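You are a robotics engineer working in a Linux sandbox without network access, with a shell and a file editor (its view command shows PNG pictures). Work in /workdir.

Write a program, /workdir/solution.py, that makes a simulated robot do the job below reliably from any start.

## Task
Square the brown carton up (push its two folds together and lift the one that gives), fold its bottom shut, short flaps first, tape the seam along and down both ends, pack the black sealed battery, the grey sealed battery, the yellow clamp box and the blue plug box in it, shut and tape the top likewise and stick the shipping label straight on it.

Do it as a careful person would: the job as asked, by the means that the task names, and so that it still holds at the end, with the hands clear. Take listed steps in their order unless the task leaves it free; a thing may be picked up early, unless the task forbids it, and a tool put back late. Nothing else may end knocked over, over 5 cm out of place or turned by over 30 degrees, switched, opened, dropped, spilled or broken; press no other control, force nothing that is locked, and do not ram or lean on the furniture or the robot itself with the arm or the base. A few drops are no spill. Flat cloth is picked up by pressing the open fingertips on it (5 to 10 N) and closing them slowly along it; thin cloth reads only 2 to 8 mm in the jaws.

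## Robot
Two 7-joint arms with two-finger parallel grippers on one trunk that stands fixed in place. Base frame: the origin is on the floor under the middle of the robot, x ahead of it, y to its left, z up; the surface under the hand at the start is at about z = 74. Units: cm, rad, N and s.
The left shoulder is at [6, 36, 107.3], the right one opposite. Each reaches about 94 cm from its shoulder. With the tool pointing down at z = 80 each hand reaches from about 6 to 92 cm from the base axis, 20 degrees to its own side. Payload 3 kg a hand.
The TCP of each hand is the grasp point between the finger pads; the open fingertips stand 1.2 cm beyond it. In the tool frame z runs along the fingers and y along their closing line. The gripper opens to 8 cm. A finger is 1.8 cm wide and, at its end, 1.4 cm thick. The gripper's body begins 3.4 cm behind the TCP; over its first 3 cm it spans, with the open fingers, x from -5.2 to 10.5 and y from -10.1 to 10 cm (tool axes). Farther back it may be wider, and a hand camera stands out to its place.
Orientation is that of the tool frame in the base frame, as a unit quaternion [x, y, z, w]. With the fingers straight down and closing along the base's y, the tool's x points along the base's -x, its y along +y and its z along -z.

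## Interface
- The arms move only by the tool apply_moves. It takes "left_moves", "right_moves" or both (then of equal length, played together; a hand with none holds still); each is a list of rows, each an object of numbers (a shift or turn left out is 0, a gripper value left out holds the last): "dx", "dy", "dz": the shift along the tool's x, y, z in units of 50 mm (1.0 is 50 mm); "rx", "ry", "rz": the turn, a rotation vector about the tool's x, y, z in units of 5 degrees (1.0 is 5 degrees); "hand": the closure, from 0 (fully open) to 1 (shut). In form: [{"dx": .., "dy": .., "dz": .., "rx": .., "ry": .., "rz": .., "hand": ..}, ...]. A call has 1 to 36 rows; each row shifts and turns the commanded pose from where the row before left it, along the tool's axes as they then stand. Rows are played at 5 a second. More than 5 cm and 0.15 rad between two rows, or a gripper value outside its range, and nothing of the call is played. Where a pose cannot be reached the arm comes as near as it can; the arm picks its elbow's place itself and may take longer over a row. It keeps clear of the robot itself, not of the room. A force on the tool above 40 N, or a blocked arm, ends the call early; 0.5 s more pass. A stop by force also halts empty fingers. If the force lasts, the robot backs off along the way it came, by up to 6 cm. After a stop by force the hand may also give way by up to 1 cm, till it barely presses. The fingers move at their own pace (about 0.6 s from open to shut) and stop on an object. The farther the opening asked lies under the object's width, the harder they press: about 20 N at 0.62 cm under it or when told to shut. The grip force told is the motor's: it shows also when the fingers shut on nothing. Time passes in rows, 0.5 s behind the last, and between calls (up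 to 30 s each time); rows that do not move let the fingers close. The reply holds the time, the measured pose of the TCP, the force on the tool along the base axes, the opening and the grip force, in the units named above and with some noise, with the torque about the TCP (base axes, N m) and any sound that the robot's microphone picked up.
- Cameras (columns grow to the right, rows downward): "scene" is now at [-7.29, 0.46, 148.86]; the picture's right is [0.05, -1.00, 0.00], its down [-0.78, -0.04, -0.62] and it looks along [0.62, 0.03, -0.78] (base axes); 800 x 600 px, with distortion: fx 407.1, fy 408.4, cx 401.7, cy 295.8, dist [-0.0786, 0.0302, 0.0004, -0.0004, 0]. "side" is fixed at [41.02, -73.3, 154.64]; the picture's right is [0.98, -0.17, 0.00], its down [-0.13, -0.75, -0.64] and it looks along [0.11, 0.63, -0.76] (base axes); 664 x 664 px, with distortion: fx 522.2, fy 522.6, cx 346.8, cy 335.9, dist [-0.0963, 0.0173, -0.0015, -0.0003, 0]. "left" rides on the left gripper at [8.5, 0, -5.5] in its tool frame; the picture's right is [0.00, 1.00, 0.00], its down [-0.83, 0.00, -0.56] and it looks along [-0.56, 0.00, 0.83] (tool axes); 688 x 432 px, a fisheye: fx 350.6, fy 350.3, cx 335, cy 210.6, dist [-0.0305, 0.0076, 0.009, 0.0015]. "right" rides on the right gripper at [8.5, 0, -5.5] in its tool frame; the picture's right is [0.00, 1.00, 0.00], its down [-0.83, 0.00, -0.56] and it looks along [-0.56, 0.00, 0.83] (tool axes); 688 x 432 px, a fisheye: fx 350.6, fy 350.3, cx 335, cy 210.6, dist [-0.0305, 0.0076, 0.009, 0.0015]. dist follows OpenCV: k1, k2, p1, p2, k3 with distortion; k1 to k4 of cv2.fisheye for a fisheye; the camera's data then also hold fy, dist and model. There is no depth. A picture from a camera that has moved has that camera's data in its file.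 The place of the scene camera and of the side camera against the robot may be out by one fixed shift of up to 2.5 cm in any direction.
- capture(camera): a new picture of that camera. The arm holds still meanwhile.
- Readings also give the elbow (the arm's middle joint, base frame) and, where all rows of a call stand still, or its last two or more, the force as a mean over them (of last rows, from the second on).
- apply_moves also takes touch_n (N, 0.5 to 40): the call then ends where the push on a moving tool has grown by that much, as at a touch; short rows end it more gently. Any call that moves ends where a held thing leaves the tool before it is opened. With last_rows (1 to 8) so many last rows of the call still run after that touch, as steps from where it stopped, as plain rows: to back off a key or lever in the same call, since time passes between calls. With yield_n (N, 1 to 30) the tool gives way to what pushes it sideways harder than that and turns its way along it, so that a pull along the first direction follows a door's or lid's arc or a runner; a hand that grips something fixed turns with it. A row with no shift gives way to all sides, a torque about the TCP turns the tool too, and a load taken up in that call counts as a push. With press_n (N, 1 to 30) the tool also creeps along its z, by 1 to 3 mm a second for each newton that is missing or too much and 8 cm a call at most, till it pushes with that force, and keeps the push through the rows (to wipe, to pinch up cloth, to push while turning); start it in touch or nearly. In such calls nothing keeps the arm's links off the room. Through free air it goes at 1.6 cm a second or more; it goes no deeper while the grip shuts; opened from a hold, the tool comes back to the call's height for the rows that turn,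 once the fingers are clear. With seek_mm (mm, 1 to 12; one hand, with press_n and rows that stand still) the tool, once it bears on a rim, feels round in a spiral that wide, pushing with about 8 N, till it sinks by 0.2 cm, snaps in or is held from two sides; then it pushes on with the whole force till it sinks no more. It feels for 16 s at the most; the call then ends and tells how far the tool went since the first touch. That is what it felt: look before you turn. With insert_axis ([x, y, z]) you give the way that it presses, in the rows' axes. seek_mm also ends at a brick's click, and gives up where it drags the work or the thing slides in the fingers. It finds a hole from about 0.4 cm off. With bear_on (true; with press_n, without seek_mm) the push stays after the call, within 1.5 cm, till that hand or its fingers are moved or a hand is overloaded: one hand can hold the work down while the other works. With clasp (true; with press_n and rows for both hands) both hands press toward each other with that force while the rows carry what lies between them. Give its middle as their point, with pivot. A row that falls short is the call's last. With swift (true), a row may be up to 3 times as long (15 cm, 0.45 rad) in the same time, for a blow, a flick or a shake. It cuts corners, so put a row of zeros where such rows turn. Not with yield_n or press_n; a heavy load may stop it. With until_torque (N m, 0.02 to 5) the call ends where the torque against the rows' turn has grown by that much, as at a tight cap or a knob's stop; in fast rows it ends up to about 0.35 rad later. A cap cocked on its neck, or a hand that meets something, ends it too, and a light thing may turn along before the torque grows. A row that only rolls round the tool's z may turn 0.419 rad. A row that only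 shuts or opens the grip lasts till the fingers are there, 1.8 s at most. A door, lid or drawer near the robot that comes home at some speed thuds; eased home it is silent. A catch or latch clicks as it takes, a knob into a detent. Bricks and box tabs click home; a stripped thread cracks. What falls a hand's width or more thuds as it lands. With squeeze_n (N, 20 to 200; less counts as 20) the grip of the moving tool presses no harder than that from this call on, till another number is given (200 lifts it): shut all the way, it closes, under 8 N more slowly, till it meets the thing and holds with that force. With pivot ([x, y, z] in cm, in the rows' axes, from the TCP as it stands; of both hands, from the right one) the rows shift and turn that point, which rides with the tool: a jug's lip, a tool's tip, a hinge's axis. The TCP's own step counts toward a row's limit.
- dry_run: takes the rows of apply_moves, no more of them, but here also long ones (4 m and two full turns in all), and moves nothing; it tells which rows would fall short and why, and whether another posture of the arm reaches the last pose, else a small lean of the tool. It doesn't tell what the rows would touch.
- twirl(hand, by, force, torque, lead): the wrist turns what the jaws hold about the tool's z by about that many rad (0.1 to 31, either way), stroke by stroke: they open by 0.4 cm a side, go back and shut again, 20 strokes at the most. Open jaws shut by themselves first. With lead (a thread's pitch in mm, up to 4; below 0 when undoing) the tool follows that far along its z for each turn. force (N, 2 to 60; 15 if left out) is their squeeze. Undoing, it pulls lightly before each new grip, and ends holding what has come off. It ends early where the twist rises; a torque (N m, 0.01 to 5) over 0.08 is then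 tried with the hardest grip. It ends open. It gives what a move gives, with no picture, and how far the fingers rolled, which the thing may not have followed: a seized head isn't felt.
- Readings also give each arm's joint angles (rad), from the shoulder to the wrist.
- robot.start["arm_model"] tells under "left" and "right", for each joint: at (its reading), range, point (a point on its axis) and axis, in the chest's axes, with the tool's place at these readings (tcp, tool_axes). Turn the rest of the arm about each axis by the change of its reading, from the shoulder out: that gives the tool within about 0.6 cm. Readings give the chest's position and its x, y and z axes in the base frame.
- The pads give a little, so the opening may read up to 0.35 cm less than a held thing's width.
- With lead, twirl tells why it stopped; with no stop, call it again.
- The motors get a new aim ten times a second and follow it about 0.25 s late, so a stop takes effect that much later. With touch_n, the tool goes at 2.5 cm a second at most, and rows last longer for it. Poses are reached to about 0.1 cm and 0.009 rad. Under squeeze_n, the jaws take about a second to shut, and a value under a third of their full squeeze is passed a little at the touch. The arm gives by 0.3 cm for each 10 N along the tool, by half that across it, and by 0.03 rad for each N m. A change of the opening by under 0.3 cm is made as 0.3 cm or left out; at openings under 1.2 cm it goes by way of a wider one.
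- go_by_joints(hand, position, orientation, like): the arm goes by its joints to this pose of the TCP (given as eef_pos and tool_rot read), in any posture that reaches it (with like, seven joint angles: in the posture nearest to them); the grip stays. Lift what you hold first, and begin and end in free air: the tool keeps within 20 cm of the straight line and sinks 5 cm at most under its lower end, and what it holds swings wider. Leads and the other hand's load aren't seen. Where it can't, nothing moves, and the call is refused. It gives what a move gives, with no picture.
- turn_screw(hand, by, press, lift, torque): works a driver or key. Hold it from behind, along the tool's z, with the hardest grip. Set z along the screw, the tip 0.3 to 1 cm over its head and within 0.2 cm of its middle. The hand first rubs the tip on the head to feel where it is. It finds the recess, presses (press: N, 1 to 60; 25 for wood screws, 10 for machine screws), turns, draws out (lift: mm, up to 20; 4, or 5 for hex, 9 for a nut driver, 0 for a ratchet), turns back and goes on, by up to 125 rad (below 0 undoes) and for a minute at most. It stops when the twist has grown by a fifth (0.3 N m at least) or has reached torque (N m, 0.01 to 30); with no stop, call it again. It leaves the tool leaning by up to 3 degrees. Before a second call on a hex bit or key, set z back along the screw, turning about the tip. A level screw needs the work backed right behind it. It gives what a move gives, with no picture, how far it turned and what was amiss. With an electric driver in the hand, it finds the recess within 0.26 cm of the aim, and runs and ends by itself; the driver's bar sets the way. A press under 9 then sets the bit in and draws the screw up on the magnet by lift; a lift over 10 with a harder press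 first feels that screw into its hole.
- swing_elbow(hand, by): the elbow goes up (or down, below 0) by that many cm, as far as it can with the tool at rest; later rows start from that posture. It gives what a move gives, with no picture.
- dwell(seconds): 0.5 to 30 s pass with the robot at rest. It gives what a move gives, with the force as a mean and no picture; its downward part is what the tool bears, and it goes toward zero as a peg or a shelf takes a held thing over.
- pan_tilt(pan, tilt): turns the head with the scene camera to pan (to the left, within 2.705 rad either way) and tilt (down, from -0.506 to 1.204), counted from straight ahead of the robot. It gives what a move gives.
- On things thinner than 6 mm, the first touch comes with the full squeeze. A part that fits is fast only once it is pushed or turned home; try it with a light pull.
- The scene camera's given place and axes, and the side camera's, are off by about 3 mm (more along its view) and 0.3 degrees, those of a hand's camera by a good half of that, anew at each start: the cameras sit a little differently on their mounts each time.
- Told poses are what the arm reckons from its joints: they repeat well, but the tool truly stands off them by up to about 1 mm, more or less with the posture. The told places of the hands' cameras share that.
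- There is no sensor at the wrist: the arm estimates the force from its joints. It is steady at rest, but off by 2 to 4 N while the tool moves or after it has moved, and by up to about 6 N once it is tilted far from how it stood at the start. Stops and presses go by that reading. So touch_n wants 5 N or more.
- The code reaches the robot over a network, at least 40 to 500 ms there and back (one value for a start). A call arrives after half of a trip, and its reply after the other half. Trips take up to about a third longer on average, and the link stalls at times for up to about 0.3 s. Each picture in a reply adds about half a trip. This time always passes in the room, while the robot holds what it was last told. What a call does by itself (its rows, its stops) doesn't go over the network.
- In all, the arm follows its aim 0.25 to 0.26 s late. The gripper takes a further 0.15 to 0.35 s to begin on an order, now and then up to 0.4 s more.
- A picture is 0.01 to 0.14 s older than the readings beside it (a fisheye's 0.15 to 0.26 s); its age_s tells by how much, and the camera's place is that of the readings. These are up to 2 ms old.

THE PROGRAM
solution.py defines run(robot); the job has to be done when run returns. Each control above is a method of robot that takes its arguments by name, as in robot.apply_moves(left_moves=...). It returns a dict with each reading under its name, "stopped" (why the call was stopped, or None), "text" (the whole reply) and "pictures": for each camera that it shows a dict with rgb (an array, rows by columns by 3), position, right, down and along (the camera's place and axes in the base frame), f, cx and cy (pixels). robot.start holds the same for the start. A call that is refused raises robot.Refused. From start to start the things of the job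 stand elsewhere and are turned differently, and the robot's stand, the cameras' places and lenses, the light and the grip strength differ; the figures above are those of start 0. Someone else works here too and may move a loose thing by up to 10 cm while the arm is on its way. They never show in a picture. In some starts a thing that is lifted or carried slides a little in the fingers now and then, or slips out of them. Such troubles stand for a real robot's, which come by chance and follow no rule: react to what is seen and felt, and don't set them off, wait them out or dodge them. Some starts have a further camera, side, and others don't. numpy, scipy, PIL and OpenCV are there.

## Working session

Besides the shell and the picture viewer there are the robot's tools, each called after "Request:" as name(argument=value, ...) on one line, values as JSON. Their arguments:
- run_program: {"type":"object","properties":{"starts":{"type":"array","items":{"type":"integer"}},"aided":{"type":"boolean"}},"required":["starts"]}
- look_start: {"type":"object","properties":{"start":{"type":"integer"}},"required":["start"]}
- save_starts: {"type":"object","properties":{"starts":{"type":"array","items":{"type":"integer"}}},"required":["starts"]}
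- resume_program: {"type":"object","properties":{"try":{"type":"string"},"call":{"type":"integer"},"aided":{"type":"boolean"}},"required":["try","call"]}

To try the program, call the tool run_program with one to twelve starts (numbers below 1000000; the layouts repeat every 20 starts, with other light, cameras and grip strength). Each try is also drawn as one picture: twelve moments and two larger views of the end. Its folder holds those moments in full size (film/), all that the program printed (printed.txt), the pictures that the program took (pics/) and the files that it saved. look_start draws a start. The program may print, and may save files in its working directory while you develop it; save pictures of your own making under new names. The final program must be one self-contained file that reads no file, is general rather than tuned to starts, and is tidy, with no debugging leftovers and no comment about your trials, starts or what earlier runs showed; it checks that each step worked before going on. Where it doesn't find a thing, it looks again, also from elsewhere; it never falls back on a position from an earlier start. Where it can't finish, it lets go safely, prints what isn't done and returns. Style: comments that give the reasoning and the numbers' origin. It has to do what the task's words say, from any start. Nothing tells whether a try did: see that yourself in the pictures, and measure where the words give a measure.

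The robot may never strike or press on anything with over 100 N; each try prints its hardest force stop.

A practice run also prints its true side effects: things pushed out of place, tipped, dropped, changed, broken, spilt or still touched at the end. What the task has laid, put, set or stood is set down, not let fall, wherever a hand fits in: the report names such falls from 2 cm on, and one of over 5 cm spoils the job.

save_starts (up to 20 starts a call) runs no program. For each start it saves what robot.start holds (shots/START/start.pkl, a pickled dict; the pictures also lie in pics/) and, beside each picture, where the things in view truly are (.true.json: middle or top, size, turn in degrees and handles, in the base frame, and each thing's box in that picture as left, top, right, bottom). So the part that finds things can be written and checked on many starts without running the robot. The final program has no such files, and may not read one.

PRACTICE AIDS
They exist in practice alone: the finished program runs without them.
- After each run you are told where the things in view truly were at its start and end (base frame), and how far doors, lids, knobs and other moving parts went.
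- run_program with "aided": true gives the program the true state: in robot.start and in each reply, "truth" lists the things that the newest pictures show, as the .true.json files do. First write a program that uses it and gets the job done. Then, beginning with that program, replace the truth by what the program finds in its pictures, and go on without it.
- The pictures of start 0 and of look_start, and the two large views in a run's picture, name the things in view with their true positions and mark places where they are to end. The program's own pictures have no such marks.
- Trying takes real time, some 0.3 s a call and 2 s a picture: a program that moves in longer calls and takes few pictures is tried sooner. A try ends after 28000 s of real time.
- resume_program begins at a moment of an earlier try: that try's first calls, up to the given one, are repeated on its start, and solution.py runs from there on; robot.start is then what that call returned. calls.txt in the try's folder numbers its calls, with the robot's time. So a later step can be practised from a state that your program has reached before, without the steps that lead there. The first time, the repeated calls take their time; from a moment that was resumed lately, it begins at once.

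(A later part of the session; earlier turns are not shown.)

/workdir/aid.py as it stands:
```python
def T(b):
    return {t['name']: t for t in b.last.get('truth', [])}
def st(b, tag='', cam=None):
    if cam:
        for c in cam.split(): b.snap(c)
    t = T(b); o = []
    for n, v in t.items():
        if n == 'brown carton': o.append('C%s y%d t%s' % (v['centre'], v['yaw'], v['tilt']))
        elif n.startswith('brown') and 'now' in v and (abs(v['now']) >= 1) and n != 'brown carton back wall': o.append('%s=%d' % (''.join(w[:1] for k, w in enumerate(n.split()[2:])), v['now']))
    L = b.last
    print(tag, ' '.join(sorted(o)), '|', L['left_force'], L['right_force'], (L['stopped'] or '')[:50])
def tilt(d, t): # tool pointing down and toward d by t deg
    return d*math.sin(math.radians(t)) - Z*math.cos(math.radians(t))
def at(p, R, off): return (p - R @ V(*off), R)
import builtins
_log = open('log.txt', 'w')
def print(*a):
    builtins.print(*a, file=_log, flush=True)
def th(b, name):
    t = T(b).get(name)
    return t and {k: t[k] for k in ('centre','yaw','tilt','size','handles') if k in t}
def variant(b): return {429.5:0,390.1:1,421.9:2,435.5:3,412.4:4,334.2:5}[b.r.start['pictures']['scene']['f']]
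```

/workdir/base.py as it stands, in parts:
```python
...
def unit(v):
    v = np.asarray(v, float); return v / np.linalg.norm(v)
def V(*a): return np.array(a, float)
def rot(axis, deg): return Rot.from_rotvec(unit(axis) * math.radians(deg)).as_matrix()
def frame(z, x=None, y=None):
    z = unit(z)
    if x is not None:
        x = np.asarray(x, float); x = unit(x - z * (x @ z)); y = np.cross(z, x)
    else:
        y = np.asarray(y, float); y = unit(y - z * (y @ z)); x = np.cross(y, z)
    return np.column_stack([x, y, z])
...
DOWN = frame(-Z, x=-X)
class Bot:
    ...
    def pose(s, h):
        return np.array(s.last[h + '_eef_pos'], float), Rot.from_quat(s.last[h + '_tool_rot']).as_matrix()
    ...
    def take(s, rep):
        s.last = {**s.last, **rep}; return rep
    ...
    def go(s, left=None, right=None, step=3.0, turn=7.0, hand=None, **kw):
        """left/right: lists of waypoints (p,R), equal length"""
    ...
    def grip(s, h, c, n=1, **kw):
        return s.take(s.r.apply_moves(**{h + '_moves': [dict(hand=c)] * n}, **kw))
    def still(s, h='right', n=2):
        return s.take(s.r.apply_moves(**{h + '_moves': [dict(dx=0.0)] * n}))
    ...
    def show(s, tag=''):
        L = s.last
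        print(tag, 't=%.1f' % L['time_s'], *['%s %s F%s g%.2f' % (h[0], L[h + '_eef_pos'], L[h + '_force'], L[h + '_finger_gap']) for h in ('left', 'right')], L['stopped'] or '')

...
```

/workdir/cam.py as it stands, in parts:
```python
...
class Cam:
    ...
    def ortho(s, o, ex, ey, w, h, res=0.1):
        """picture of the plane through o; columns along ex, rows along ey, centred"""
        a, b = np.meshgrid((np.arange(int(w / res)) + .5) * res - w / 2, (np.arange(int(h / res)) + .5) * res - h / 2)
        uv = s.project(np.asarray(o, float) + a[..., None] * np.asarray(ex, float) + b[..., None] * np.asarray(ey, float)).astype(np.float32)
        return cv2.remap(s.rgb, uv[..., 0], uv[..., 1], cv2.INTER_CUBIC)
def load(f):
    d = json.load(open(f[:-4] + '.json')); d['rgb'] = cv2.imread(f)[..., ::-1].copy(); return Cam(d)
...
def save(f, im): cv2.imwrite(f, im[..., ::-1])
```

```bash
cd /workdir; cat > kin.py <<'E'
import pickle, numpy as np, math
from base import *
from scipy.optimize import least_squares
S0=pickle.load(open('/workdir/shots/0/start.pkl','rb'))
CH=np.array(S0['chest position'])
def rod(a,t):
    K=np.array([[0,-a[2],a[1]],[a[2],0,-a[0]],[-a[1],a[0],0]]); return np.eye(3)+math.sin(t)*K+(1-math.cos(t))*K@K
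class Arm:
    def __init__(s,h):
        m=S0['arm_model'][h]; s.at=np.array(m['at']); s.rng=np.array(m['range']); s.pt=np.array(m['point'])+CH
        s.ax=np.array([unit(a) for a in m['axis']]); s.tcp=np.array(m['tcp'])+CH; s.T=Rot.from_matrix(np.array(m['tool_axes']).T).as_matrix()
    def fk(s,q):
        R=np.eye(3); t=np.zeros(3); P=[]; A=[]
        for i in range(7):
            P.append(R@s.pt[i]+t); A.append(R@s.ax[i])
            Q=rod(s.ax[i],q[i]-s.at[i]); t=t+R@(s.pt[i]-Q@s.pt[i]); R=R@Q
        return R@s.tcp+t, R@s.T, np.array(P), np.array(A)
    def margin(s,q): return np.minimum(q-s.rng[:,0], s.rng[:,1]-q)
    def step(s,q,p,R,n=8):
        for _ in range(n):
            a,B,P,A=s.fk(q); e=np.r_[(p-a)/30, Rot.from_matrix(R@B.T).as_rotvec()]
            J=np.vstack([np.cross(A,a-P).T/30, A.T]); Ji=J.T@np.linalg.inv(J@J.T+1e-4*np.eye(6))
            lo=np.maximum(0,0.6-(q-s.rng[:,0])); hi=np.maximum(0,0.6-(s.rng[:,1]-q))
            g=(lo-hi)*0.3+0.004*(s.at-q)
            dq=Ji@e+(np.eye(7)-Ji@J)@g; dq*=min(1,0.3/np.abs(dq).max())
            q=np.clip(q+dq,s.rng[:,0],s.rng[:,1])
        a,B,P,A=s.fk(q)
        return q, np.linalg.norm(p-a), math.degrees(Rot.from_matrix(R@B.T).magnitude())
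    def follow(s,way,q=None,verbose=True):
        q=s.at.copy() if q is None else q; p,R=s.fk(q)[:2]; out=[]
        for a,B in way:
            w=Rot.from_matrix(R.T@B).as_rotvec(); n=max(1,math.ceil(np.linalg.norm(a-p)/3),math.ceil(np.linalg.norm(w)/.12)); we=wr=0; mm=9
            for k in range(1,n+1):
                q,e,r=s.step(q,p+(a-p)*k/n,R@Rot.from_rotvec(w*k/n).as_matrix()); we=max(we,e); wr=max(wr,r); mm=min(mm,s.margin(q).min())
            p,R=a,B; P=s.fk(q)[2]; out.append((we,wr,mm))
            if verbose: print(np.round(a,0),'err %.1f %.0f'%(we,wr),'q',np.round(q,2),'m%d %.2f'%(s.margin(q).argmin()+1,mm),'elb',np.round(P[3]),'wr',np.round(P[4]))
        s.q=q; return np.array(out)
LA,RA=Arm('left'),Arm('right')
def tilt(d, t): return d*math.sin(math.radians(t)) - Z*math.cos(math.radians(t))
E
cat > k1.py <<'E'
from kin import *
for xc in (45,52,60):
  print('== pinch flaps, carton x',xc)
  for A,sg in ((LA,1),(RA,-1)):
    for cam in (1,-1):
      R=lambda t: frame(tilt(X,t),y=-Y*cam)
      print('cam',cam,R(90)[:,0])
      A.follow([(V(xc,sg*14,105),R(0)),(V(xc-18,sg*14,86),R(90)),(V(xc-10,sg*14,86),R(90)),(V(xc,sg*12,100),R(0))])
E
python3 k1.py
```

```text
== pinch flaps, carton x 45
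cam 1 [6.123234e-17 0.000000e+00 1.000000e+00]
[ 45.  14. 105.] err 0.0 37 q [-1.24 -1.67  1.09  2.3   1.31  1.99  2.08] m7 0.00 elb [  3.   4. 108.] wr [ 37.  10. 126.]
[27. 14. 86.] err 5.0 56 q [-0.15 -1.71  2.34  2.43  2.86 -0.53  2.08] m5 0.00 elb [-23.  26.  97.] wr [ 6.  7. 79.]
[35. 14. 86.] err 5.6 30 q [-0.27 -1.73  2.31  2.43  2.86 -0.3   2.08] m2 0.00 elb [-22.  22.  97.] wr [10.  7. 80.]
[ 45.  12. 100.] err 16.8 37 q [-2.43 -0.3   2.86  1.75  2.86 -0.58  0.4 ] m3 0.00 elb [ 20.  27. 135.] wr [ 55.  11. 125.]
cam -1 [-6.123234e-17  0.000000e+00 -1.000000e+00]
[ 45.  14. 105.] err 0.0 0 q [ 0.24 -0.28  0.26  2.43  0.09  0.99  0.45] m4 0.61 elb [  4.  34. 140.] wr [ 37.  18. 126.]
[27. 14. 86.] err 9.8 9 q [ 0.4  -1.6   2.58  2.97  0.79  0.5   1.81] m4 0.00 elb [-25.  44.  99.] wr [ 6. 23. 88.]
[35. 14. 86.] err 1.3 2 q [-0.04 -1.73  2.58  2.9   0.91  0.09  1.68] m2 0.00 elb [-24.  31.  95.] wr [14. 23. 87.]
[ 45.  12. 100.] err 0.0 0 q [-0.27 -0.25  0.81  2.46  0.24  0.87  0.37] m4 0.01 elb [  5.  30. 139.] wr [ 37.  15. 121.]
cam 1 [6.123234e-17 0.000000e+00 1.000000e+00]
[ 45. -14. 105.] err 0.0 0 q [ 0.49 -0.27  0.02  2.43  0.01  0.99 -2.63] m4 0.61 elb [  5. -36. 140.] wr [ 37. -18. 126.]
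[ 27. -14.  86.] err 0.0 0 q [-0.29 -0.84  2.13  2.91 -1.21  0.84 -0.  ] m4 0.04 elb [-17. -22. 125.] wr [  6. -14.  95.]
[ 35. -14.  86.] err 0.0 0 q [-0.53 -1.04  2.07  2.82 -1.55  0.68  0.22] m4 0.15 elb [-16. -15. 120.] wr [ 14. -12.  95.]
[ 45. -12. 100.] err 13.8 35 q [-1.68 -0.56  1.91  1.81 -2.58 -0.58  0.05] m6 0.00 elb [ 16. -18. 133.] wr [ 54. -12. 125.]
cam -1 [-6.123234e-17  0.000000e+00 -1.000000e+00]
[ 45. -14. 105.] err 0.0 0 q [ 0.28 -0.28  0.22  2.43  0.07  0.99  0.46] m4 0.61 elb [  4. -35. 140.] wr [ 37. -18. 126.]
[ 27. -14.  86.] err 9.9 9 q [ 0.39 -1.6   2.58  2.97  0.79  0.5   1.81] m4 0.00 elb [-25. -44.  99.] wr [  6. -23.  88.]
[ 35. -14.  86.] err 1.3 2 q [-0.04 -1.73  2.58  2.9   0.91  0.09  1.68] m2 0.00 elb [-24. -31.  95.] wr [ 14. -23.  87.]
[ 45. -12. 100.] err 0.0 0 q [-0.28 -0.25  0.83  2.46  0.24  0.87  0.37] m4 0.01 elb [  5. -29. 139.] wr [ 37. -15. 121.]
== pinch flaps, carton x 52
cam 1 [6.123234e-17 0.000000e+00 1.000000e+00]
[ 52.  14. 105.] err 0.0 37 q [-1.41 -1.57  1.16  2.11  1.35  1.92  2.08] m7 0.00 elb [  8.   4. 111.] wr [ 44.  10. 126.]
[34. 14. 86.] err 5.2 42 q [-0.25 -1.73  2.32  2.43  2.86 -0.33  2.08] m2 0.00 elb [-22.  23.  97.] wr [10.  7. 80.]
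[42. 14. 86.] err 9.1 30 q [-0.39 -1.73  2.26  2.4   2.86 -0.13  2.08] m2 0.00 elb [-20.  19.  97.] wr [13.  5. 81.]
[ 52.  12. 100.] err 21.6 44 q [-2.58 -0.45  2.86  1.46  2.86 -0.58  0.32] m3 0.00 elb [ 25.  27. 132.] wr [ 62.  15. 128.]
cam -1 [-6.123234e-17  0.000000e+00 -1.000000e+00]
[ 52.  14. 105.] err 0.0 0 q [ 0.21 -0.09  0.23  2.23  0.02  1.    0.43] m4 0.71 elb [ 11.  33. 140.] wr [ 44.  18. 126.]
[34. 14. 86.] err 0.9 1 q [ 0.03 -1.73  2.6   2.91  0.93  0.15  1.68] m2 0.00 elb [-24.  33.  95.] wr [13. 23. 87.]
[42. 14. 86.] err 3.3 6 q [-0.49 -1.73  2.47  2.76  1.07 -0.26  1.41] m2 0.00 elb [-18.  17.  96.] wr [19. 21. 84.]
[ 52.  12. 100.] err 1.5 4 q [-0.29  0.    0.77  2.26 -0.    0.88  0.48] m4 0.00 elb [ 13.  32. 139.] wr [ 44.  16. 121.]
cam 1 [6.123234e-17 0.000000e+00 1.000000e+00]
[ 52. -14. 105.] err 0.0 0 q [ 0.31 -0.09  0.13  2.23  0.01  1.   -2.71] m4 0.81 elb [ 11. -33. 140.] wr [ 44. -18. 126.]
[ 34. -14.  86.] err 0.0 0 q [ 0.27  0.57  0.82  2.9  -2.12  2.   -0.07] m4 0.10 elb [ 25. -24. 131.] wr [ 13. -15.  95.]
[ 42. -14.  86.] err 0.0 0 q [ 0.36  0.45  0.52  2.8  -2.31  1.77 -0.1 ] m4 0.16 elb [ 23. -25. 133.] wr [ 21. -15.  95.]
[ 52. -12. 100.] err 0.0 0 q [ 0.33  0.    0.15  2.26 -0.    0.88 -2.66] m4 0.22 elb [ 13. -32. 139.] wr [ 44. -16. 121.]
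cam -1 [-6.123234e-17  0.000000e+00 -1.000000e+00]
[ 52. -14. 105.] err 0.0 0 q [ 0.26 -0.09  0.19  2.23  0.02  1.    0.43] m4 0.81 elb [ 11. -33. 140.] wr [ 44. -18. 126.]
[ 34. -14.  86.] err 0.9 1 q [ 0.03 -1.73  2.6   2.91  0.93  0.15  1.68] m2 0.00 elb [-24. -33.  95.] wr [ 13. -23.  87.]
[ 42. -14.  86.] err 3.3 6 q [-0.5  -1.73  2.47  2.76  1.08 -0.26  1.41] m2 0.00 elb [-18. -17.  96.] wr [ 19. -21.  84.]
[ 52. -12. 100.] err 1.6 4 q [-0.3   0.    0.79  2.26 -0.    0.88  0.48] m4 0.00 elb [ 13. -32. 139.] wr [ 44. -16. 121.]
== pinch flaps, carton x 60
cam 1 [6.123234e-17 0.000000e+00 1.000000e+00]
[ 60.  14. 105.] err 0.1 83 q [ 0.33  0.12  0.05  1.97 -0.01  1.05  2.08] m7 0.00 elb [ 17.  32. 138.] wr [ 52.  17. 126.]
[42. 14. 86.] err 1.6 160 q [ 0.41  0.44  0.48  2.8  -2.3   1.75 -0.09] m4 0.00 elb [ 23.  25. 133.] wr [21. 15. 95.]
[50. 14. 86.] err 0.0 0 q [ 0.54  0.44  0.18  2.64 -2.44  1.57 -0.1 ] m4 0.28 elb [ 23.  24. 132.] wr [29. 15. 95.]
[ 60.  12. 100.] err 0.0 0 q [ 0.2   0.21  0.23  2.   -0.06  0.94 -2.68] m7 0.40 elb [ 20.  31. 137.] wr [ 52.  16. 121.]
cam -1 [-6.123234e-17  0.000000e+00 -1.000000e+00]
[ 60.  14. 105.] err 0.0 0 q [ 0.2   0.13  0.2   1.97 -0.03  1.05  0.41] m4 0.75 elb [ 17.  32. 138.] wr [ 52.  17. 126.]
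[42. 14. 86.] err 0.4 50 q [-0.33  0.8   0.96  2.85 -2.73  2.07  2.08] m7 0.00 elb [ 33.  38. 126.] wr [21. 18. 94.]
[50. 14. 86.] err 5.7 26 q [-0.66  1.    1.    2.73 -2.86  1.85  2.08] m5 0.00 elb [ 33.  48. 121.] wr [29. 21. 93.]
[ 60.  12. 100.] err 4.2 17 q [-0.81  0.99  1.55  1.92 -1.03  1.37  1.05] m2 0.00 elb [ 30.  49. 124.] wr [ 56.  20. 121.]
cam 1 [6.123234e-17 0.000000e+00 1.000000e+00]
[ 60. -14. 105.] err 0.0 0 q [ 0.13  0.13  0.27  1.97 -0.04  1.05 -2.73] m7 0.92 elb [ 18. -32. 138.] wr [ 52. -18. 126.]
[ 42. -14.  86.] err 0.0 0 q [ 0.47  0.43  0.43  2.8  -2.28  1.73 -0.08] m4 0.23 elb [ 22. -24. 133.] wr [ 21. -15.  95.]
[ 50. -14.  86.] err 0.0 0 q [ 0.58  0.44  0.15  2.64 -2.43  1.56 -0.09] m4 0.29 elb [ 23. -24. 132.] wr [ 29. -15.  95.]
[ 60. -12. 100.] err 0.0 0 q [ 0.23  0.2   0.2   2.   -0.05  0.94 -2.69] m7 0.40 elb [ 20. -31. 137.] wr [ 52. -16. 121.]
cam -1 [-6.123234e-17  0.000000e+00 -1.000000e+00]
[ 60. -14. 105.] err 0.0 0 q [ 0.25  0.13  0.14  1.97 -0.02  1.05  0.4 ] m4 0.93 elb [ 17. -32. 138.] wr [ 52. -17. 126.]
[ 42. -14.  86.] err 0.3 51 q [-0.23  0.72  0.92  2.85 -2.62  2.02  2.08] m7 0.00 elb [ 31. -35. 128.] wr [ 21. -17.  94.]
[ 50. -14.  86.] err 5.7 26 q [-0.66  1.    1.    2.73 -2.86  1.85  2.08] m5 0.00 elb [ 33. -48. 121.] wr [ 29. -21.  93.]
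[ 60. -12. 100.] err 4.3 17 q [-0.81  1.01  1.56  1.92 -1.04  1.38  1.06] m2 0.00 elb [ 31. -50. 124.] wr [ 56. -20. 121.]
```

```bash
cd /workdir; cat > k1.py <<'E'
from kin import *
A=RA
for xc in (42,50,58):
  for y in (-13,):
    print('== clasp, carton x',xc,y)
    def R(a,t=90): return rot(Y,a)@frame(tilt(Y,t),x=Z+Y*.01)   # a=0 camera up; a=-90 camera toward robot
    A.follow([(V(xc,y-10,100),frame(-Z,x=Y-X)),(V(xc,y-5,90),R(-90)),(V(xc,y,87),R(-180)),(V(xc,y,92),R(-90)),(V(xc,y,81),R(0)),(V(xc,y,86),R(90))])
    print('pinch')
    Rp=lambda t: frame(tilt(X,t),y=-Y)
    A.follow([(V(xc,-14,105),frame(-Z,x=Y)),(V(xc,-14,105),Rp(0)),(V(xc-15,-14,89),Rp(62)),(V(xc-10,-14,86),Rp(62)),(V(xc,-12,100),Rp(-28))])
E
python3 k1.py
```

```text
== clasp, carton x 42 -13
[ 42. -23. 100.] err 0.0 0 q [ 0.16 -0.41  0.19  2.69  0.1   0.86  1.05] m4 0.35 elb [  0. -35. 139.] wr [ 34. -25. 121.]
[ 42. -18.  90.] err 0.0 0 q [ 0.32  0.36 -0.39  2.59  1.56  1.71 -1.37] m4 0.18 elb [ 24. -33. 134.] wr [ 40. -39.  99.]
[ 42. -13.  87.] err 0.0 0 q [ 0.18  0.44 -0.11  2.55  1.66  1.61 -2.99] m4 0.44 elb [ 27. -33. 132.] wr [ 41. -34.  96.]
[ 42. -13.  92.] err 0.0 0 q [ 0.05  0.27  0.01  2.62  1.63  1.55 -1.32] m4 0.41 elb [ 22. -35. 136.] wr [ 40. -34. 101.]
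[ 42. -13.  81.] err 0.0 0 q [-0.05  0.64  0.1   2.45  1.6   1.51  0.05] m4 0.42 elb [ 32. -36. 128.] wr [ 42. -34.  90.]
[ 42. -13.  86.] err 0.0 0 q [-0.13  0.48  0.19  2.54  1.59  1.48  1.7 ] m7 0.38 elb [ 28. -37. 132.] wr [ 41. -34.  95.]
pinch
[ 42. -14. 105.] err 0.0 0 q [-0.21 -0.47  0.71  2.49  0.35  1.04  1.84] m7 0.24 elb [ -2. -29. 138.] wr [ 34. -16. 126.]
[ 42. -14. 105.] err 0.0 37 q [-1.17 -1.72  1.06  2.37  1.3   2.03  2.08] m7 0.00 elb [  0.  -4. 107.] wr [ 34. -10. 126.]
[ 27. -14.  89.] err 1.1 75 q [-0.24 -1.12  2.02  2.7   2.86 -0.23  2.08] m5 0.00 elb [-21. -22. 118.] wr [ 7. -6. 95.]
[ 32. -14.  86.] err 1.1 7 q [-0.42 -1.25  2.1   2.64  2.86 -0.08  2.08] m5 0.00 elb [-20. -17. 113.] wr [12. -6. 92.]
[ 42. -12. 100.] err 34.8 79 q [-2.59 -0.43  2.86  1.35  2.86 -0.58  0.16] m3 0.00 elb [ 25. -27. 133.] wr [ 62. -16. 133.]
== clasp, carton x 50 -13
[ 50. -23. 100.] err 0.0 0 q [ 0.16 -0.17  0.13  2.46  0.03  0.85  1.05] m4 0.58 elb [  8. -35. 140.] wr [ 42. -25. 121.]
[ 50. -18.  90.] err 0.0 0 q [ 0.08  0.46 -0.15  2.36  1.54  1.65 -1.25] m4 0.43 elb [ 27. -35. 132.] wr [ 47. -39.  98.]
[ 50. -13.  87.] err 0.0 0 q [ 0.01  0.54  0.05  2.33  1.61  1.53 -2.87] m4 0.67 elb [ 29. -35. 130.] wr [ 48. -34.  95.]
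[ 50. -13.  92.] err 0.0 0 q [-0.08  0.4   0.13  2.39  1.6   1.51 -1.21] m4 0.65 elb [ 26. -36. 133.] wr [ 47. -34. 100.]
[ 50. -13.  81.] err 0.0 0 q [-0.13  0.73  0.18  2.23  1.55  1.45  0.19] m4 0.66 elb [ 33. -38. 126.] wr [ 48. -34.  90.]
[ 50. -13.  86.] err 0.0 0 q [-0.18  0.58  0.23  2.31  1.55  1.44  1.83] m7 0.25 elb [ 30. -38. 129.] wr [ 48. -34.  95.]
pinch
[ 50. -14. 105.] err 0.0 0 q [ 0.04 -0.15  0.41  2.29  0.07  1.    1.98] m7 0.10 elb [  8. -33. 140.] wr [ 42. -17. 126.]
[ 50. -14. 105.] err 0.0 37 q [-1.36 -1.59  1.14  2.16  1.33  1.94  2.08] m7 0.00 elb [  7.  -3. 110.] wr [ 42. -10. 126.]
[ 35. -14.  89.] err 0.5 46 q [-0.48 -1.22  1.98  2.66  2.86 -0.03  2.  ] m5 0.00 elb [-18. -15. 115.] wr [15. -6. 95.]
[ 40. -14.  86.] err 0.5 4 q [-0.67 -1.34  2.04  2.57  2.86  0.09  2.  ] m5 0.00 elb [-14. -11. 111.] wr [20. -6. 93.]
[ 50. -12. 100.] err 40.3 97 q [-2.67 -0.65  2.86  0.83  2.86 -0.58  0.08] m3 0.00 elb [ 30. -26. 128.] wr [ 65. -15. 140.]
== clasp, carton x 58 -13
[ 58. -23. 100.] err 0.0 0 q [ 0.19  0.05  0.06  2.2  -0.    0.89  1.03] m4 0.83 elb [ 16. -34. 138.] wr [ 49. -25. 121.]
[ 58. -18.  90.] err 0.0 0 q [-0.17  0.59  0.12  2.11  1.48  1.54 -1.12] m4 0.69 elb [ 30. -39. 129.] wr [ 54. -39.  98.]
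[ 58. -13.  87.] err 0.0 0 q [-0.2   0.68  0.26  2.08  1.51  1.42 -2.74] m7 0.91 elb [ 32. -39. 127.] wr [ 55. -34.  95.]
[ 58. -13.  92.] err 0.0 0 q [-0.23  0.56  0.3   2.13  1.52  1.42 -1.1 ] m4 0.90 elb [ 29. -39. 130.] wr [ 54. -34. 100.]
[ 58. -13.  81.] err 0.0 0 q [-0.22  0.85  0.28  1.99  1.47  1.39  0.34] m2 0.88 elb [ 35. -40. 122.] wr [ 55. -34.  89.]
[ 58. -13.  86.] err 0.0 0 q [-0.2   0.71  0.27  2.06  1.51  1.41  1.96] m7 0.11 elb [ 33. -39. 126.] wr [ 55. -34.  94.]
pinch
[ 58. -14. 105.] err 0.0 0 q [ 0.36  0.07  0.04  2.04 -0.    1.03  1.97] m7 0.10 elb [ 16. -32. 138.] wr [ 50. -17. 126.]
[ 58. -14. 105.] err 0.5 52 q [ 1.6   1.47 -1.91  1.93  1.35  1.85  2.08] m7 0.00 elb [ 13.  -5. 113.] wr [ 50. -11. 126.]
[ 43. -14.  89.] err 0.2 39 q [ 2.39  1.27 -1.21  2.55  2.86  0.13  1.88] m5 0.00 elb [-12.  -9. 114.] wr [23. -6. 96.]
[ 48. -14.  86.] err 0.3 4 q [ 2.21  1.37 -1.16  2.43  2.86  0.21  1.87] m5 0.00 elb [ -7.  -6. 110.] wr [28. -6. 93.]
[ 58. -12. 100.] err 38.9 107 q [-0.04  1.13  1.77  0.51  1.97 -0.58  0.67] m6 0.00 elb [ 34. -29. 122.] wr [ 68. -19. 140.]
```

```bash
cd /workdir; cat > t1.py <<'E'
from cam import *
import sys
ims=[]
for i in map(int,sys.argv[1:]):
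    c=load('shots/%d/pics/000_scene.png'%i)
    im=c.ortho((65,0,74),(0,-1,0),(-1,0,0),170,100,0.4)
    for x in range(20,120,10):
        r=int((115-x)/.4); cv2.line(im,(0,r),(8,r),(255,255,0)); cv2.putText(im,str(x),(8,r+4),0,.33,(255,255,0))
    for y in range(-80,90,20):
        r=int((85-y)/.4); cv2.line(im,(r,0),(r,8),(255,255,0)); cv2.putText(im,str(y),(r-8,18),0,.33,(255,255,0))
    cv2.putText(im,str(i),(390,240),0,.6,(0,255,0),2)
    ims.append(im)
while len(ims)%4: ims.append(ims[0]*0)
save('v/a.png',np.vstack([np.hstack(ims[k:k+4]) for k in range(0,len(ims),4)]))
E
python3 t1.py $(seq 0 19)
```

```text
(no output)
```

View /workdir/v/a.png

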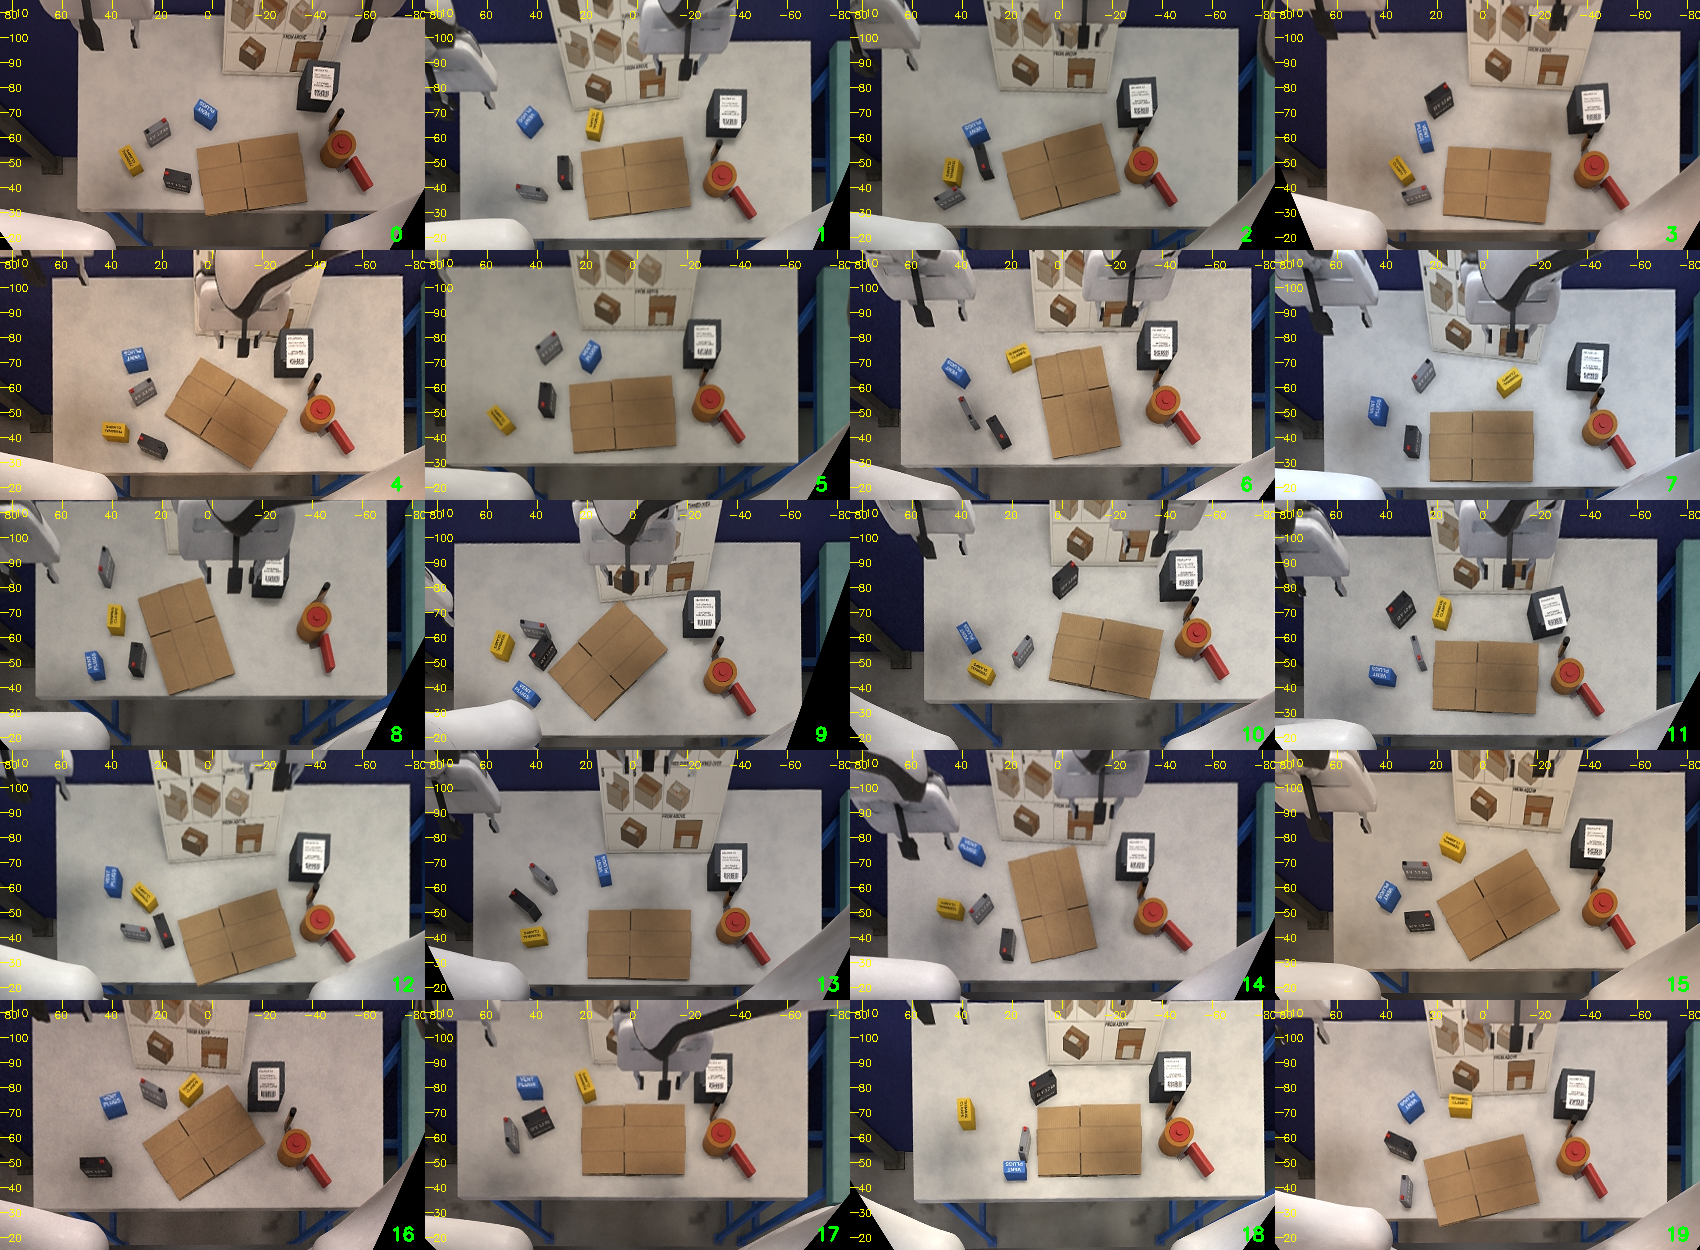

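```bash
cd /workdir; cat >> aid.py <<'E'
def yawv(d): return V(math.cos(math.radians(d)), math.sin(math.radians(d)), 0)
def move_item(b, name, to, yaw2):
    t = T(b)[name]; c = V(*t['centre']); z = 74 + t['size'][2] - 1.8
    def R(yaw):
        a = yawv(yaw); return frame(-Z, x=a if a[0] < 0 else -a)
    b.go(left=[(V(c[0],c[1],90),R(t['yaw'])),(V(c[0],c[1],z),R(t['yaw']))], hand=0, step=4.5, turn=8)
    b.grip('left',1,n=2)
    b.go(left=[(V(c[0],c[1],z+8),None),(V(*to,z+8),R(yaw2)),(V(*to,z+.1),R(yaw2))], step=4.5, turn=8)
    b.grip('left',0); b.go(left=(V(*to,92),None), step=4.5)
def wall(b):
    t=T(b); return t.get('brown carton left wall',t.get('brown carton right wall',{})).get('now')
def cframe(b):
    c = T(b)['brown carton']; u = yawv(c['yaw']); return V(c['centre'][0], c['centre'][1], 74), u, np.cross(Z, u)
E
cat > e4.py <<'E'
def run(robot):
    b = Bot(robot); k = variant(b)
    move_item(b,'yellow clamp box',(72,52),90); move_item(b,'black sealed battery',(76,30),0)
    o,u,v = cframe(b)
    def P(a, bb, h): return o + a*u + bb*v + h*Z
    # drag
    if k==0:
        R=frame(-Z,y=-u)
        b.go(left=[(P(0,0,10),R),(P(0,0,2.5),R)], right=(V(50,-30,100),DOWN)and[(V(50,-30,100),DOWN)]*2, hand=0, step=4.5)
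        b.go(left=(P(0,0,1.0),R), step=.3, touch_n=6); st(b,'press'); b.show()
        p,R=b.pose('left'); b.go(left=(p-.2*Z,R)); b.still('left',3); st(b,'press')
        b.go(left=(p-.2*Z+V(12,0,0),rot(Z,25)@R), step=1.5,turn=3); st(b,'drag 25')
        b.go(left=(p-.2*Z+V(12,0,0),R), step=1.5,turn=3); st(b,'drag 0')
        b.go(left=(p+8*Z+V(12,0,0),R))
    else:
        Rl=frame(-Z,x=-u); Rr=frame(-Z,x=u)
        b.go(left=[(P(-8,0,10),Rl),(P(-8,0,2.6),Rl)], right=[(P(13,0,10),Rr),(P(13,0,2.8),Rr)], hand=0, step=4.5)
        b.go(left=(P(-8,0,1.0),Rl), step=.3, touch_n=6); b.show()
        b.go(right=(P(13,0,1.0),Rr), step=.3, touch_n=6); b.show()
        pl,pr=b.pose('left')[0]-.1*Z,b.pose('right')[0]-.1*Z; m=(pl+pr)/2
        def D(a): Q=rot(Z,a); return (m+V(12,0,0)+Q@(pl-m),Q@Rl),(m+V(12,0,0)+Q@(pr-m),Q@Rr)
        for a in (25,0):
            b.go(left=D(a)[0],right=D(a)[1],step=1.5,turn=3); st(b,'drag %d'%a)
        b.go(left=(D(0)[0][0]+8*Z,None),right=(D(0)[1][0]+8*Z,None))
    o,u,v = cframe(b)
    def RR(t): return frame(tilt(-u, t), x=-u)
    def RL(t): return frame(tilt(u, t), x=u)
    C=(0.9,0,1.2)
    def Lp(t,a=-12.1,h=.1): return at(P(a,0,h+1.8*math.sin(math.radians(t))), RL(t), C)
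    b.go(left=[Lp(5,-12.6,8),Lp(5,-12.6,1.2)], right=[at(P(30.,0,9), RR(25), C),at(P(30.,0,2), RR(25), C)], hand=0.5, step=4, turn=8)
    b.go(left=Lp(5,-12.3), right=at(P(29.6,0,1.08), RR(25), C)); st(b,'down'); b.show()
    b.go(right=at(P(27.5,0,1.08), RR(25), C), step=.25, touch_n=8); st(b,'touch'); b.show()
    p,R=b.pose('right'); a0=(p+R@V(*C)-o)@u; print('a0',a0)
    A=a0-41.0
    def Rp(phi,th,dd=0,t=25,A_=None):
        f=math.radians(phi); x,z=24+17*math.cos(f),17*math.sin(f); d=math.hypot(x,z)+dd; ps=math.atan2(z,x)+math.radians(th)
        return at(P((A if A_ is None else A_)+d*math.cos(ps),0,.48+d*math.sin(ps)),RR(t),C)
    for a in [(2,0,-.4),(4,.5,-.7),(8,1,-.7),(14,2,-.6),(22,2,-.4),(30,2,-.3)]:
        b.go(right=Rp(*a), step=.7); st(b,a)
    if wall(b)<10: return
    for phi in (40,50,60,70,80):
        b.go(left=Lp(phi-28,-12.3), right=Rp(phi,2,-.2,25+max(0,phi-40)*.5), step=1.5, turn=5); b.still('left',3); st(b,phi)
    for phi in (70,60,50,40):
        b.go(right=Rp(phi,2,-.2,45), step=1.5, turn=5); b.still('left',3); st(b,'back %d'%phi)
    # raised left contact
    p0=wall(b); t=80; h=5.2
    def Lh(phi,g=0): return at(P(A+(h-.35)/math.tan(math.radians(phi))-.35/math.sin(math.radians(phi))-g,0,h),RL(t),C)
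    b.go(left=[Lp(52,-12.5,4),Lh(p0,1)], step=2, turn=7); st(b,'left up')
    prev=50
    for top in (90,105,118) if k==0 else (115,115):
        ph=list(range(prev,top,8))+[top]
        b.go(left=[Lh(f,0.1) for f in ph], right=[Rp(f,2,-.2,45) for f in ph], step=1.5); b.still('left',3); st(b,'top %d'%top)
        if k==1: b.take(robot.dwell(seconds=5)); st(b,'dwell')
        for f in (top-12,top-24,top-36,top-48):
            b.go(left=Lh(f,0.1), right=Rp(f,2,-.2,45), step=1.5); b.still('left',3); st(b,'back %d'%f)
        prev=top-48
    b.take(robot.dwell(seconds=5)); st(b,'dwell')
E
cat base.py camlib.py aid.py e4.py > solution.py
```

```text
(no output)
```

Request:
run_program(starts=[13,33], aided=true)

```text
start 13: the program ran to its end; ended at 126 s after 76 calls; force stops 1, the hardest at 40 N; side effects: pk carton left is still touched; pk clamps was dropped, not set down; yellow clamp box was let fall 6 cm into its place; picture: runs/012_start13/film.png
truly, at the start (base frame, cm): brown carton middle [36.8, 6.6, 74.2], turned -91.0 degrees; black sealed battery middle [50.5, 41.9, 76.9], turned 51.0 degrees; brown carton inside top [32.3, 6.7, 82.8], turned -91.0 degrees; grey sealed battery middle [60.7, 35.0, 76.9], turned 50.0 degrees; yellow clamp box middle [38.6, 38.9, 76.0], turned 98.0 degrees; blue plug box middle [64.2, 11.9, 76.2], turned 13.0 degrees; shipping label middle [60.5, -35.0, 81.5], turned -90.0 degrees; brown carton back top flap middle [45.8, -10.5, 75.2], turned to 0.0 degrees (shut 90.0, open 0.0); carton leaflet middle [82.9, -10.0, 87.3], turned -90.0 degrees; brown carton front top flap middle [46.2, 6.4, 74.2], turned to 0.0 degrees (shut 90.0, open 0.0); brown carton right top flap middle [45.4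, -14.1, 74.5], turned to -0.0 degrees (shut 90.0, open 0.0); brown carton left top flap middle [45.8, 10.0, 74.9], turned to 0.0 degrees (shut 90.0, open 0.0); brown carton back wall middle [36.4, -10.4, 75.2], turned to 178.0 degrees (shut 90.0, open 0.0); brown carton right wall middle [36.4, -13.9, 74.5], turned to 2.0 degrees (shut 90.0, open 0.0); brown carton left wall middle [36.8, 10.1, 74.9], turned to 2.0 degrees (shut 90.0, open 0.0); label feeder middle [63.1, -35.0, 77.7], turned -90.0 degrees
truly, at the end (base frame, cm): brown carton middle [47.9, 13.5, 74.2], turned -86.0 degrees; black sealed battery middle [75.9, 29.9, 76.9], turned 0.0 degrees; brown carton inside top [43.4, 13.1, 82.8], turned -86.0 degrees; grey sealed battery middle [60.7, 35.0, 76.9], turned 50.0 degrees; yellow clamp box middle [38.8, 41.1, 76.0], turned 104.0 degrees; blue plug box middle [66.8, 12.2, 76.2], turned 8.0 degrees; shipping label middle [60.5, -35.0, 81.5], turned -90.0 degrees; brown carton left wall middle [47.6, 17.0, 74.8], turned to 2.0 degrees (shut 90.0, open 0.0); brown carton left bottom flap middle [38.6, 16.3, 74.8], turned to 0.0 degrees (shut 90.0, open 0.0); brown carton left top flap middle [56.6, 17.6, 74.8], turned to 0.0 degrees (shut 90.0, open 0.0); brown carton front bottom flap middle [38.5, 12.8, 74.2], turned to 0.1 degrees (shut 90.0, open 0.0); brown carton front top flap middle [57.2, 14.2, 74.2], turned to 0.1 degrees (shut 90.0, open 0.0); brown carton right wall middle [49.4, -7.0, 74.5], turned to 2.0 degrees (shut 90.0, open 0.0); brown carton back wall middle [49.1, -3.5, 75.2], turned to 178.0 degrees (shut 90.0, open 0.0); brown carton right bottom flap middle [40.4, -7.7, 74.5], turned to -0.0 degrees (shut 90.0, open 0.0);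 brown carton right top flap middle [58.4, -6.3, 74.5], turned to -0.0 degrees (shut 90.0, open 0.0)
truly, parts that move: brown carton back top flap turns from 90 (shut) to 0 (open) degrees: 0 at the start, 0 to 0 on the way, 0 at the end; brown carton front top flap turns from 90 (shut) to 0 (open) degrees: 0 at the start, 0 to 0.1 on the way, 0.1 at the end; brown carton right top flap turns from 90 (shut) to 0 (open) degrees: -0 at the start, -0 to -0 on the way, -0 at the end; brown carton left top flap turns from 90 (shut) to 0 (open) degrees: 0 at the start, 0 to 0 on the way, 0 at the end; brown carton back wall turns from 90 (shut) to 0 (open) degrees: 178 at the start, 94.8 to 178 on the way, 178 at the end; brown carton right wall turns from 90 (shut) to 0 (open) degrees: 2 at the start, 2 to 85.2 on the way, 2 at the end; brown carton left wall turns from 90 (shut) to 0 (open) degrees: 2 at the start, 2 to 85.2 on the way, 2 at the end; brown carton left bottom flap turns from 90 (shut) to 0 (open) degrees: 0 at the start, 0 to 0 on the way, 0 at the end

start 33: the program ran to its end; ended at 132 s after 67 calls; force stops 0; side effects: pk carton left is still touched; picture: runs/012_start33/film.png
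truly, at the start (base frame, cm): brown carton middle [36.8, 6.6, 74.2], turned -91.0 degrees; black sealed battery middle [50.5, 41.9, 76.9], turned 51.0 degrees; brown carton inside top [32.3, 6.7, 82.8], turned -91.0 degrees; grey sealed battery middle [60.7, 35.0, 76.9], turned 50.0 degrees; yellow clamp box middle [38.6, 38.9, 76.0], turned 98.0 degrees; blue plug box middle [64.2, 11.9, 76.2], turned 13.0 degrees; shipping label middle [60.5, -35.0, 81.5], turned -90.0 degrees; brown carton back top flap middle [45.8, -10.5, 75.2], turned to 0.0 degrees (shut 90.0, open 0.0); brown carton back wall middle [36.4, -10.4, 75.2], turned to 178.0 degrees (shut 90.0, open 0.0); brown carton front top flap middle [46.2, 6.4, 74.2], turned to 0.0 degrees (shut 90.0, open 0.0); carton leaflet middle [82.9, -10.0, 87.3], turned -90.0 degrees; brown carton left top flap middle [45.8, 10.0, 74.9], turned to 0.0 degrees (shut 90.0, open 0.0); label feeder middle [63.1, -35.0, 77.7], turned -90.0 degrees; brown carton left wall middle [36.8, 10.1, 74.9], turned to 2.0 degrees (shut 90.0, open 0.0); brown carton back bottom flap middle [27.1, -10.2, 75.2], turned to 0.0 degrees (shut 90.0, open 0.0); brown carton left bottom flap middle [27.8, 10.3, 74.9], turned to 0.0 degrees (shut 90.0, open 0.0)
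truly, at the end (base frame, cm): brown carton middle [45.2, 14.1, 74.2], turned -96.0 degrees; black sealed battery middle [76.0, 30.2, 76.9], turned 0.0 degrees; brown carton inside top [40.8, 14.6, 82.8], turned -96.0 degrees; grey sealed battery middle [60.8, 35.3, 76.9], turned 49.0 degrees; yellow clamp box middle [72.0, 52.2, 76.0], turned -89.0 degrees; blue plug box middle [64.2, 11.9, 76.2], turned 13.0 degrees; shipping label middle [60.5, -35.0, 81.5], turned -90.0 degrees; brown carton left wall middle [45.6, 17.6, 74.8], turned to 2.0 degrees (shut 90.0, open 0.0); brown carton left top flap middle [54.5, 16.6, 74.8], turned to 0.1 degrees (shut 90.0, open 0.0); brown carton left bottom flap middle [36.7, 18.5, 74.8], turned to 0.0 degrees (shut 90.0, open 0.0); brown carton front top flap middle [54.6, 13.1, 74.2], turned to 0.1 degrees (shut 90.0, open 0.0); brown carton front bottom flap middle [35.9, 15.1, 74.2], turned to 0.1 degrees (shut 90.0, open 0.0); brown carton back wall middle [43.4, -2.8, 75.2], turned to 178.0 degrees (shut 90.0, open 0.0); brown carton back top flap middle [52.7, -3.8, 75.1], turned to 0.4 degrees (shut 90.0, open 0.0); brown carton back bottom flap middle [34.1, -1.8, 75.2], turned to 0.0 degrees (shut 90.0, open 0.0); red tape gun middle [39.5, -40.6, 76.9], turned 35.0 degrees
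truly, parts that move: brown carton back top flap turns from 90 (shut) to 0 (open) degrees: 0 at the start, 0 to 0.4 on the way, 0.4 at the end; brown carton back wall turns from 90 (shut) to 0 (open) degrees: 178 at the start, 95.8 to 178 on the way, 178 at the end; brown carton front top flap turns from 90 (shut) to 0 (open) degrees: 0 at the start, 0 to 0.1 on the way, 0.1 at the end; brown carton left top flap turns from 90 (shut) to 0 (open) degrees: 0 at the start, 0 to 0.3 on the way, 0.1 at the end; brown carton left wall turns from 90 (shut) to 0 (open) degrees: 2 at the start, 2 to 84.2 on the way, 2 at the end; brown carton back bottom flap turns from 90 (shut) to 0 (open) degrees: 0 at the start, 0 to 0 on the way, 0 at the end; brown carton left bottom flap turns from 90 (shut) to 0 (open) degrees: 0 at the start, 0 to 0 on the way, 0 at the end; brown carton front bottom flap turns from 90 (shut) to 0 (open) degrees: 0 at the start, 0 to 0.1 on the way, 0.1 at the end
```

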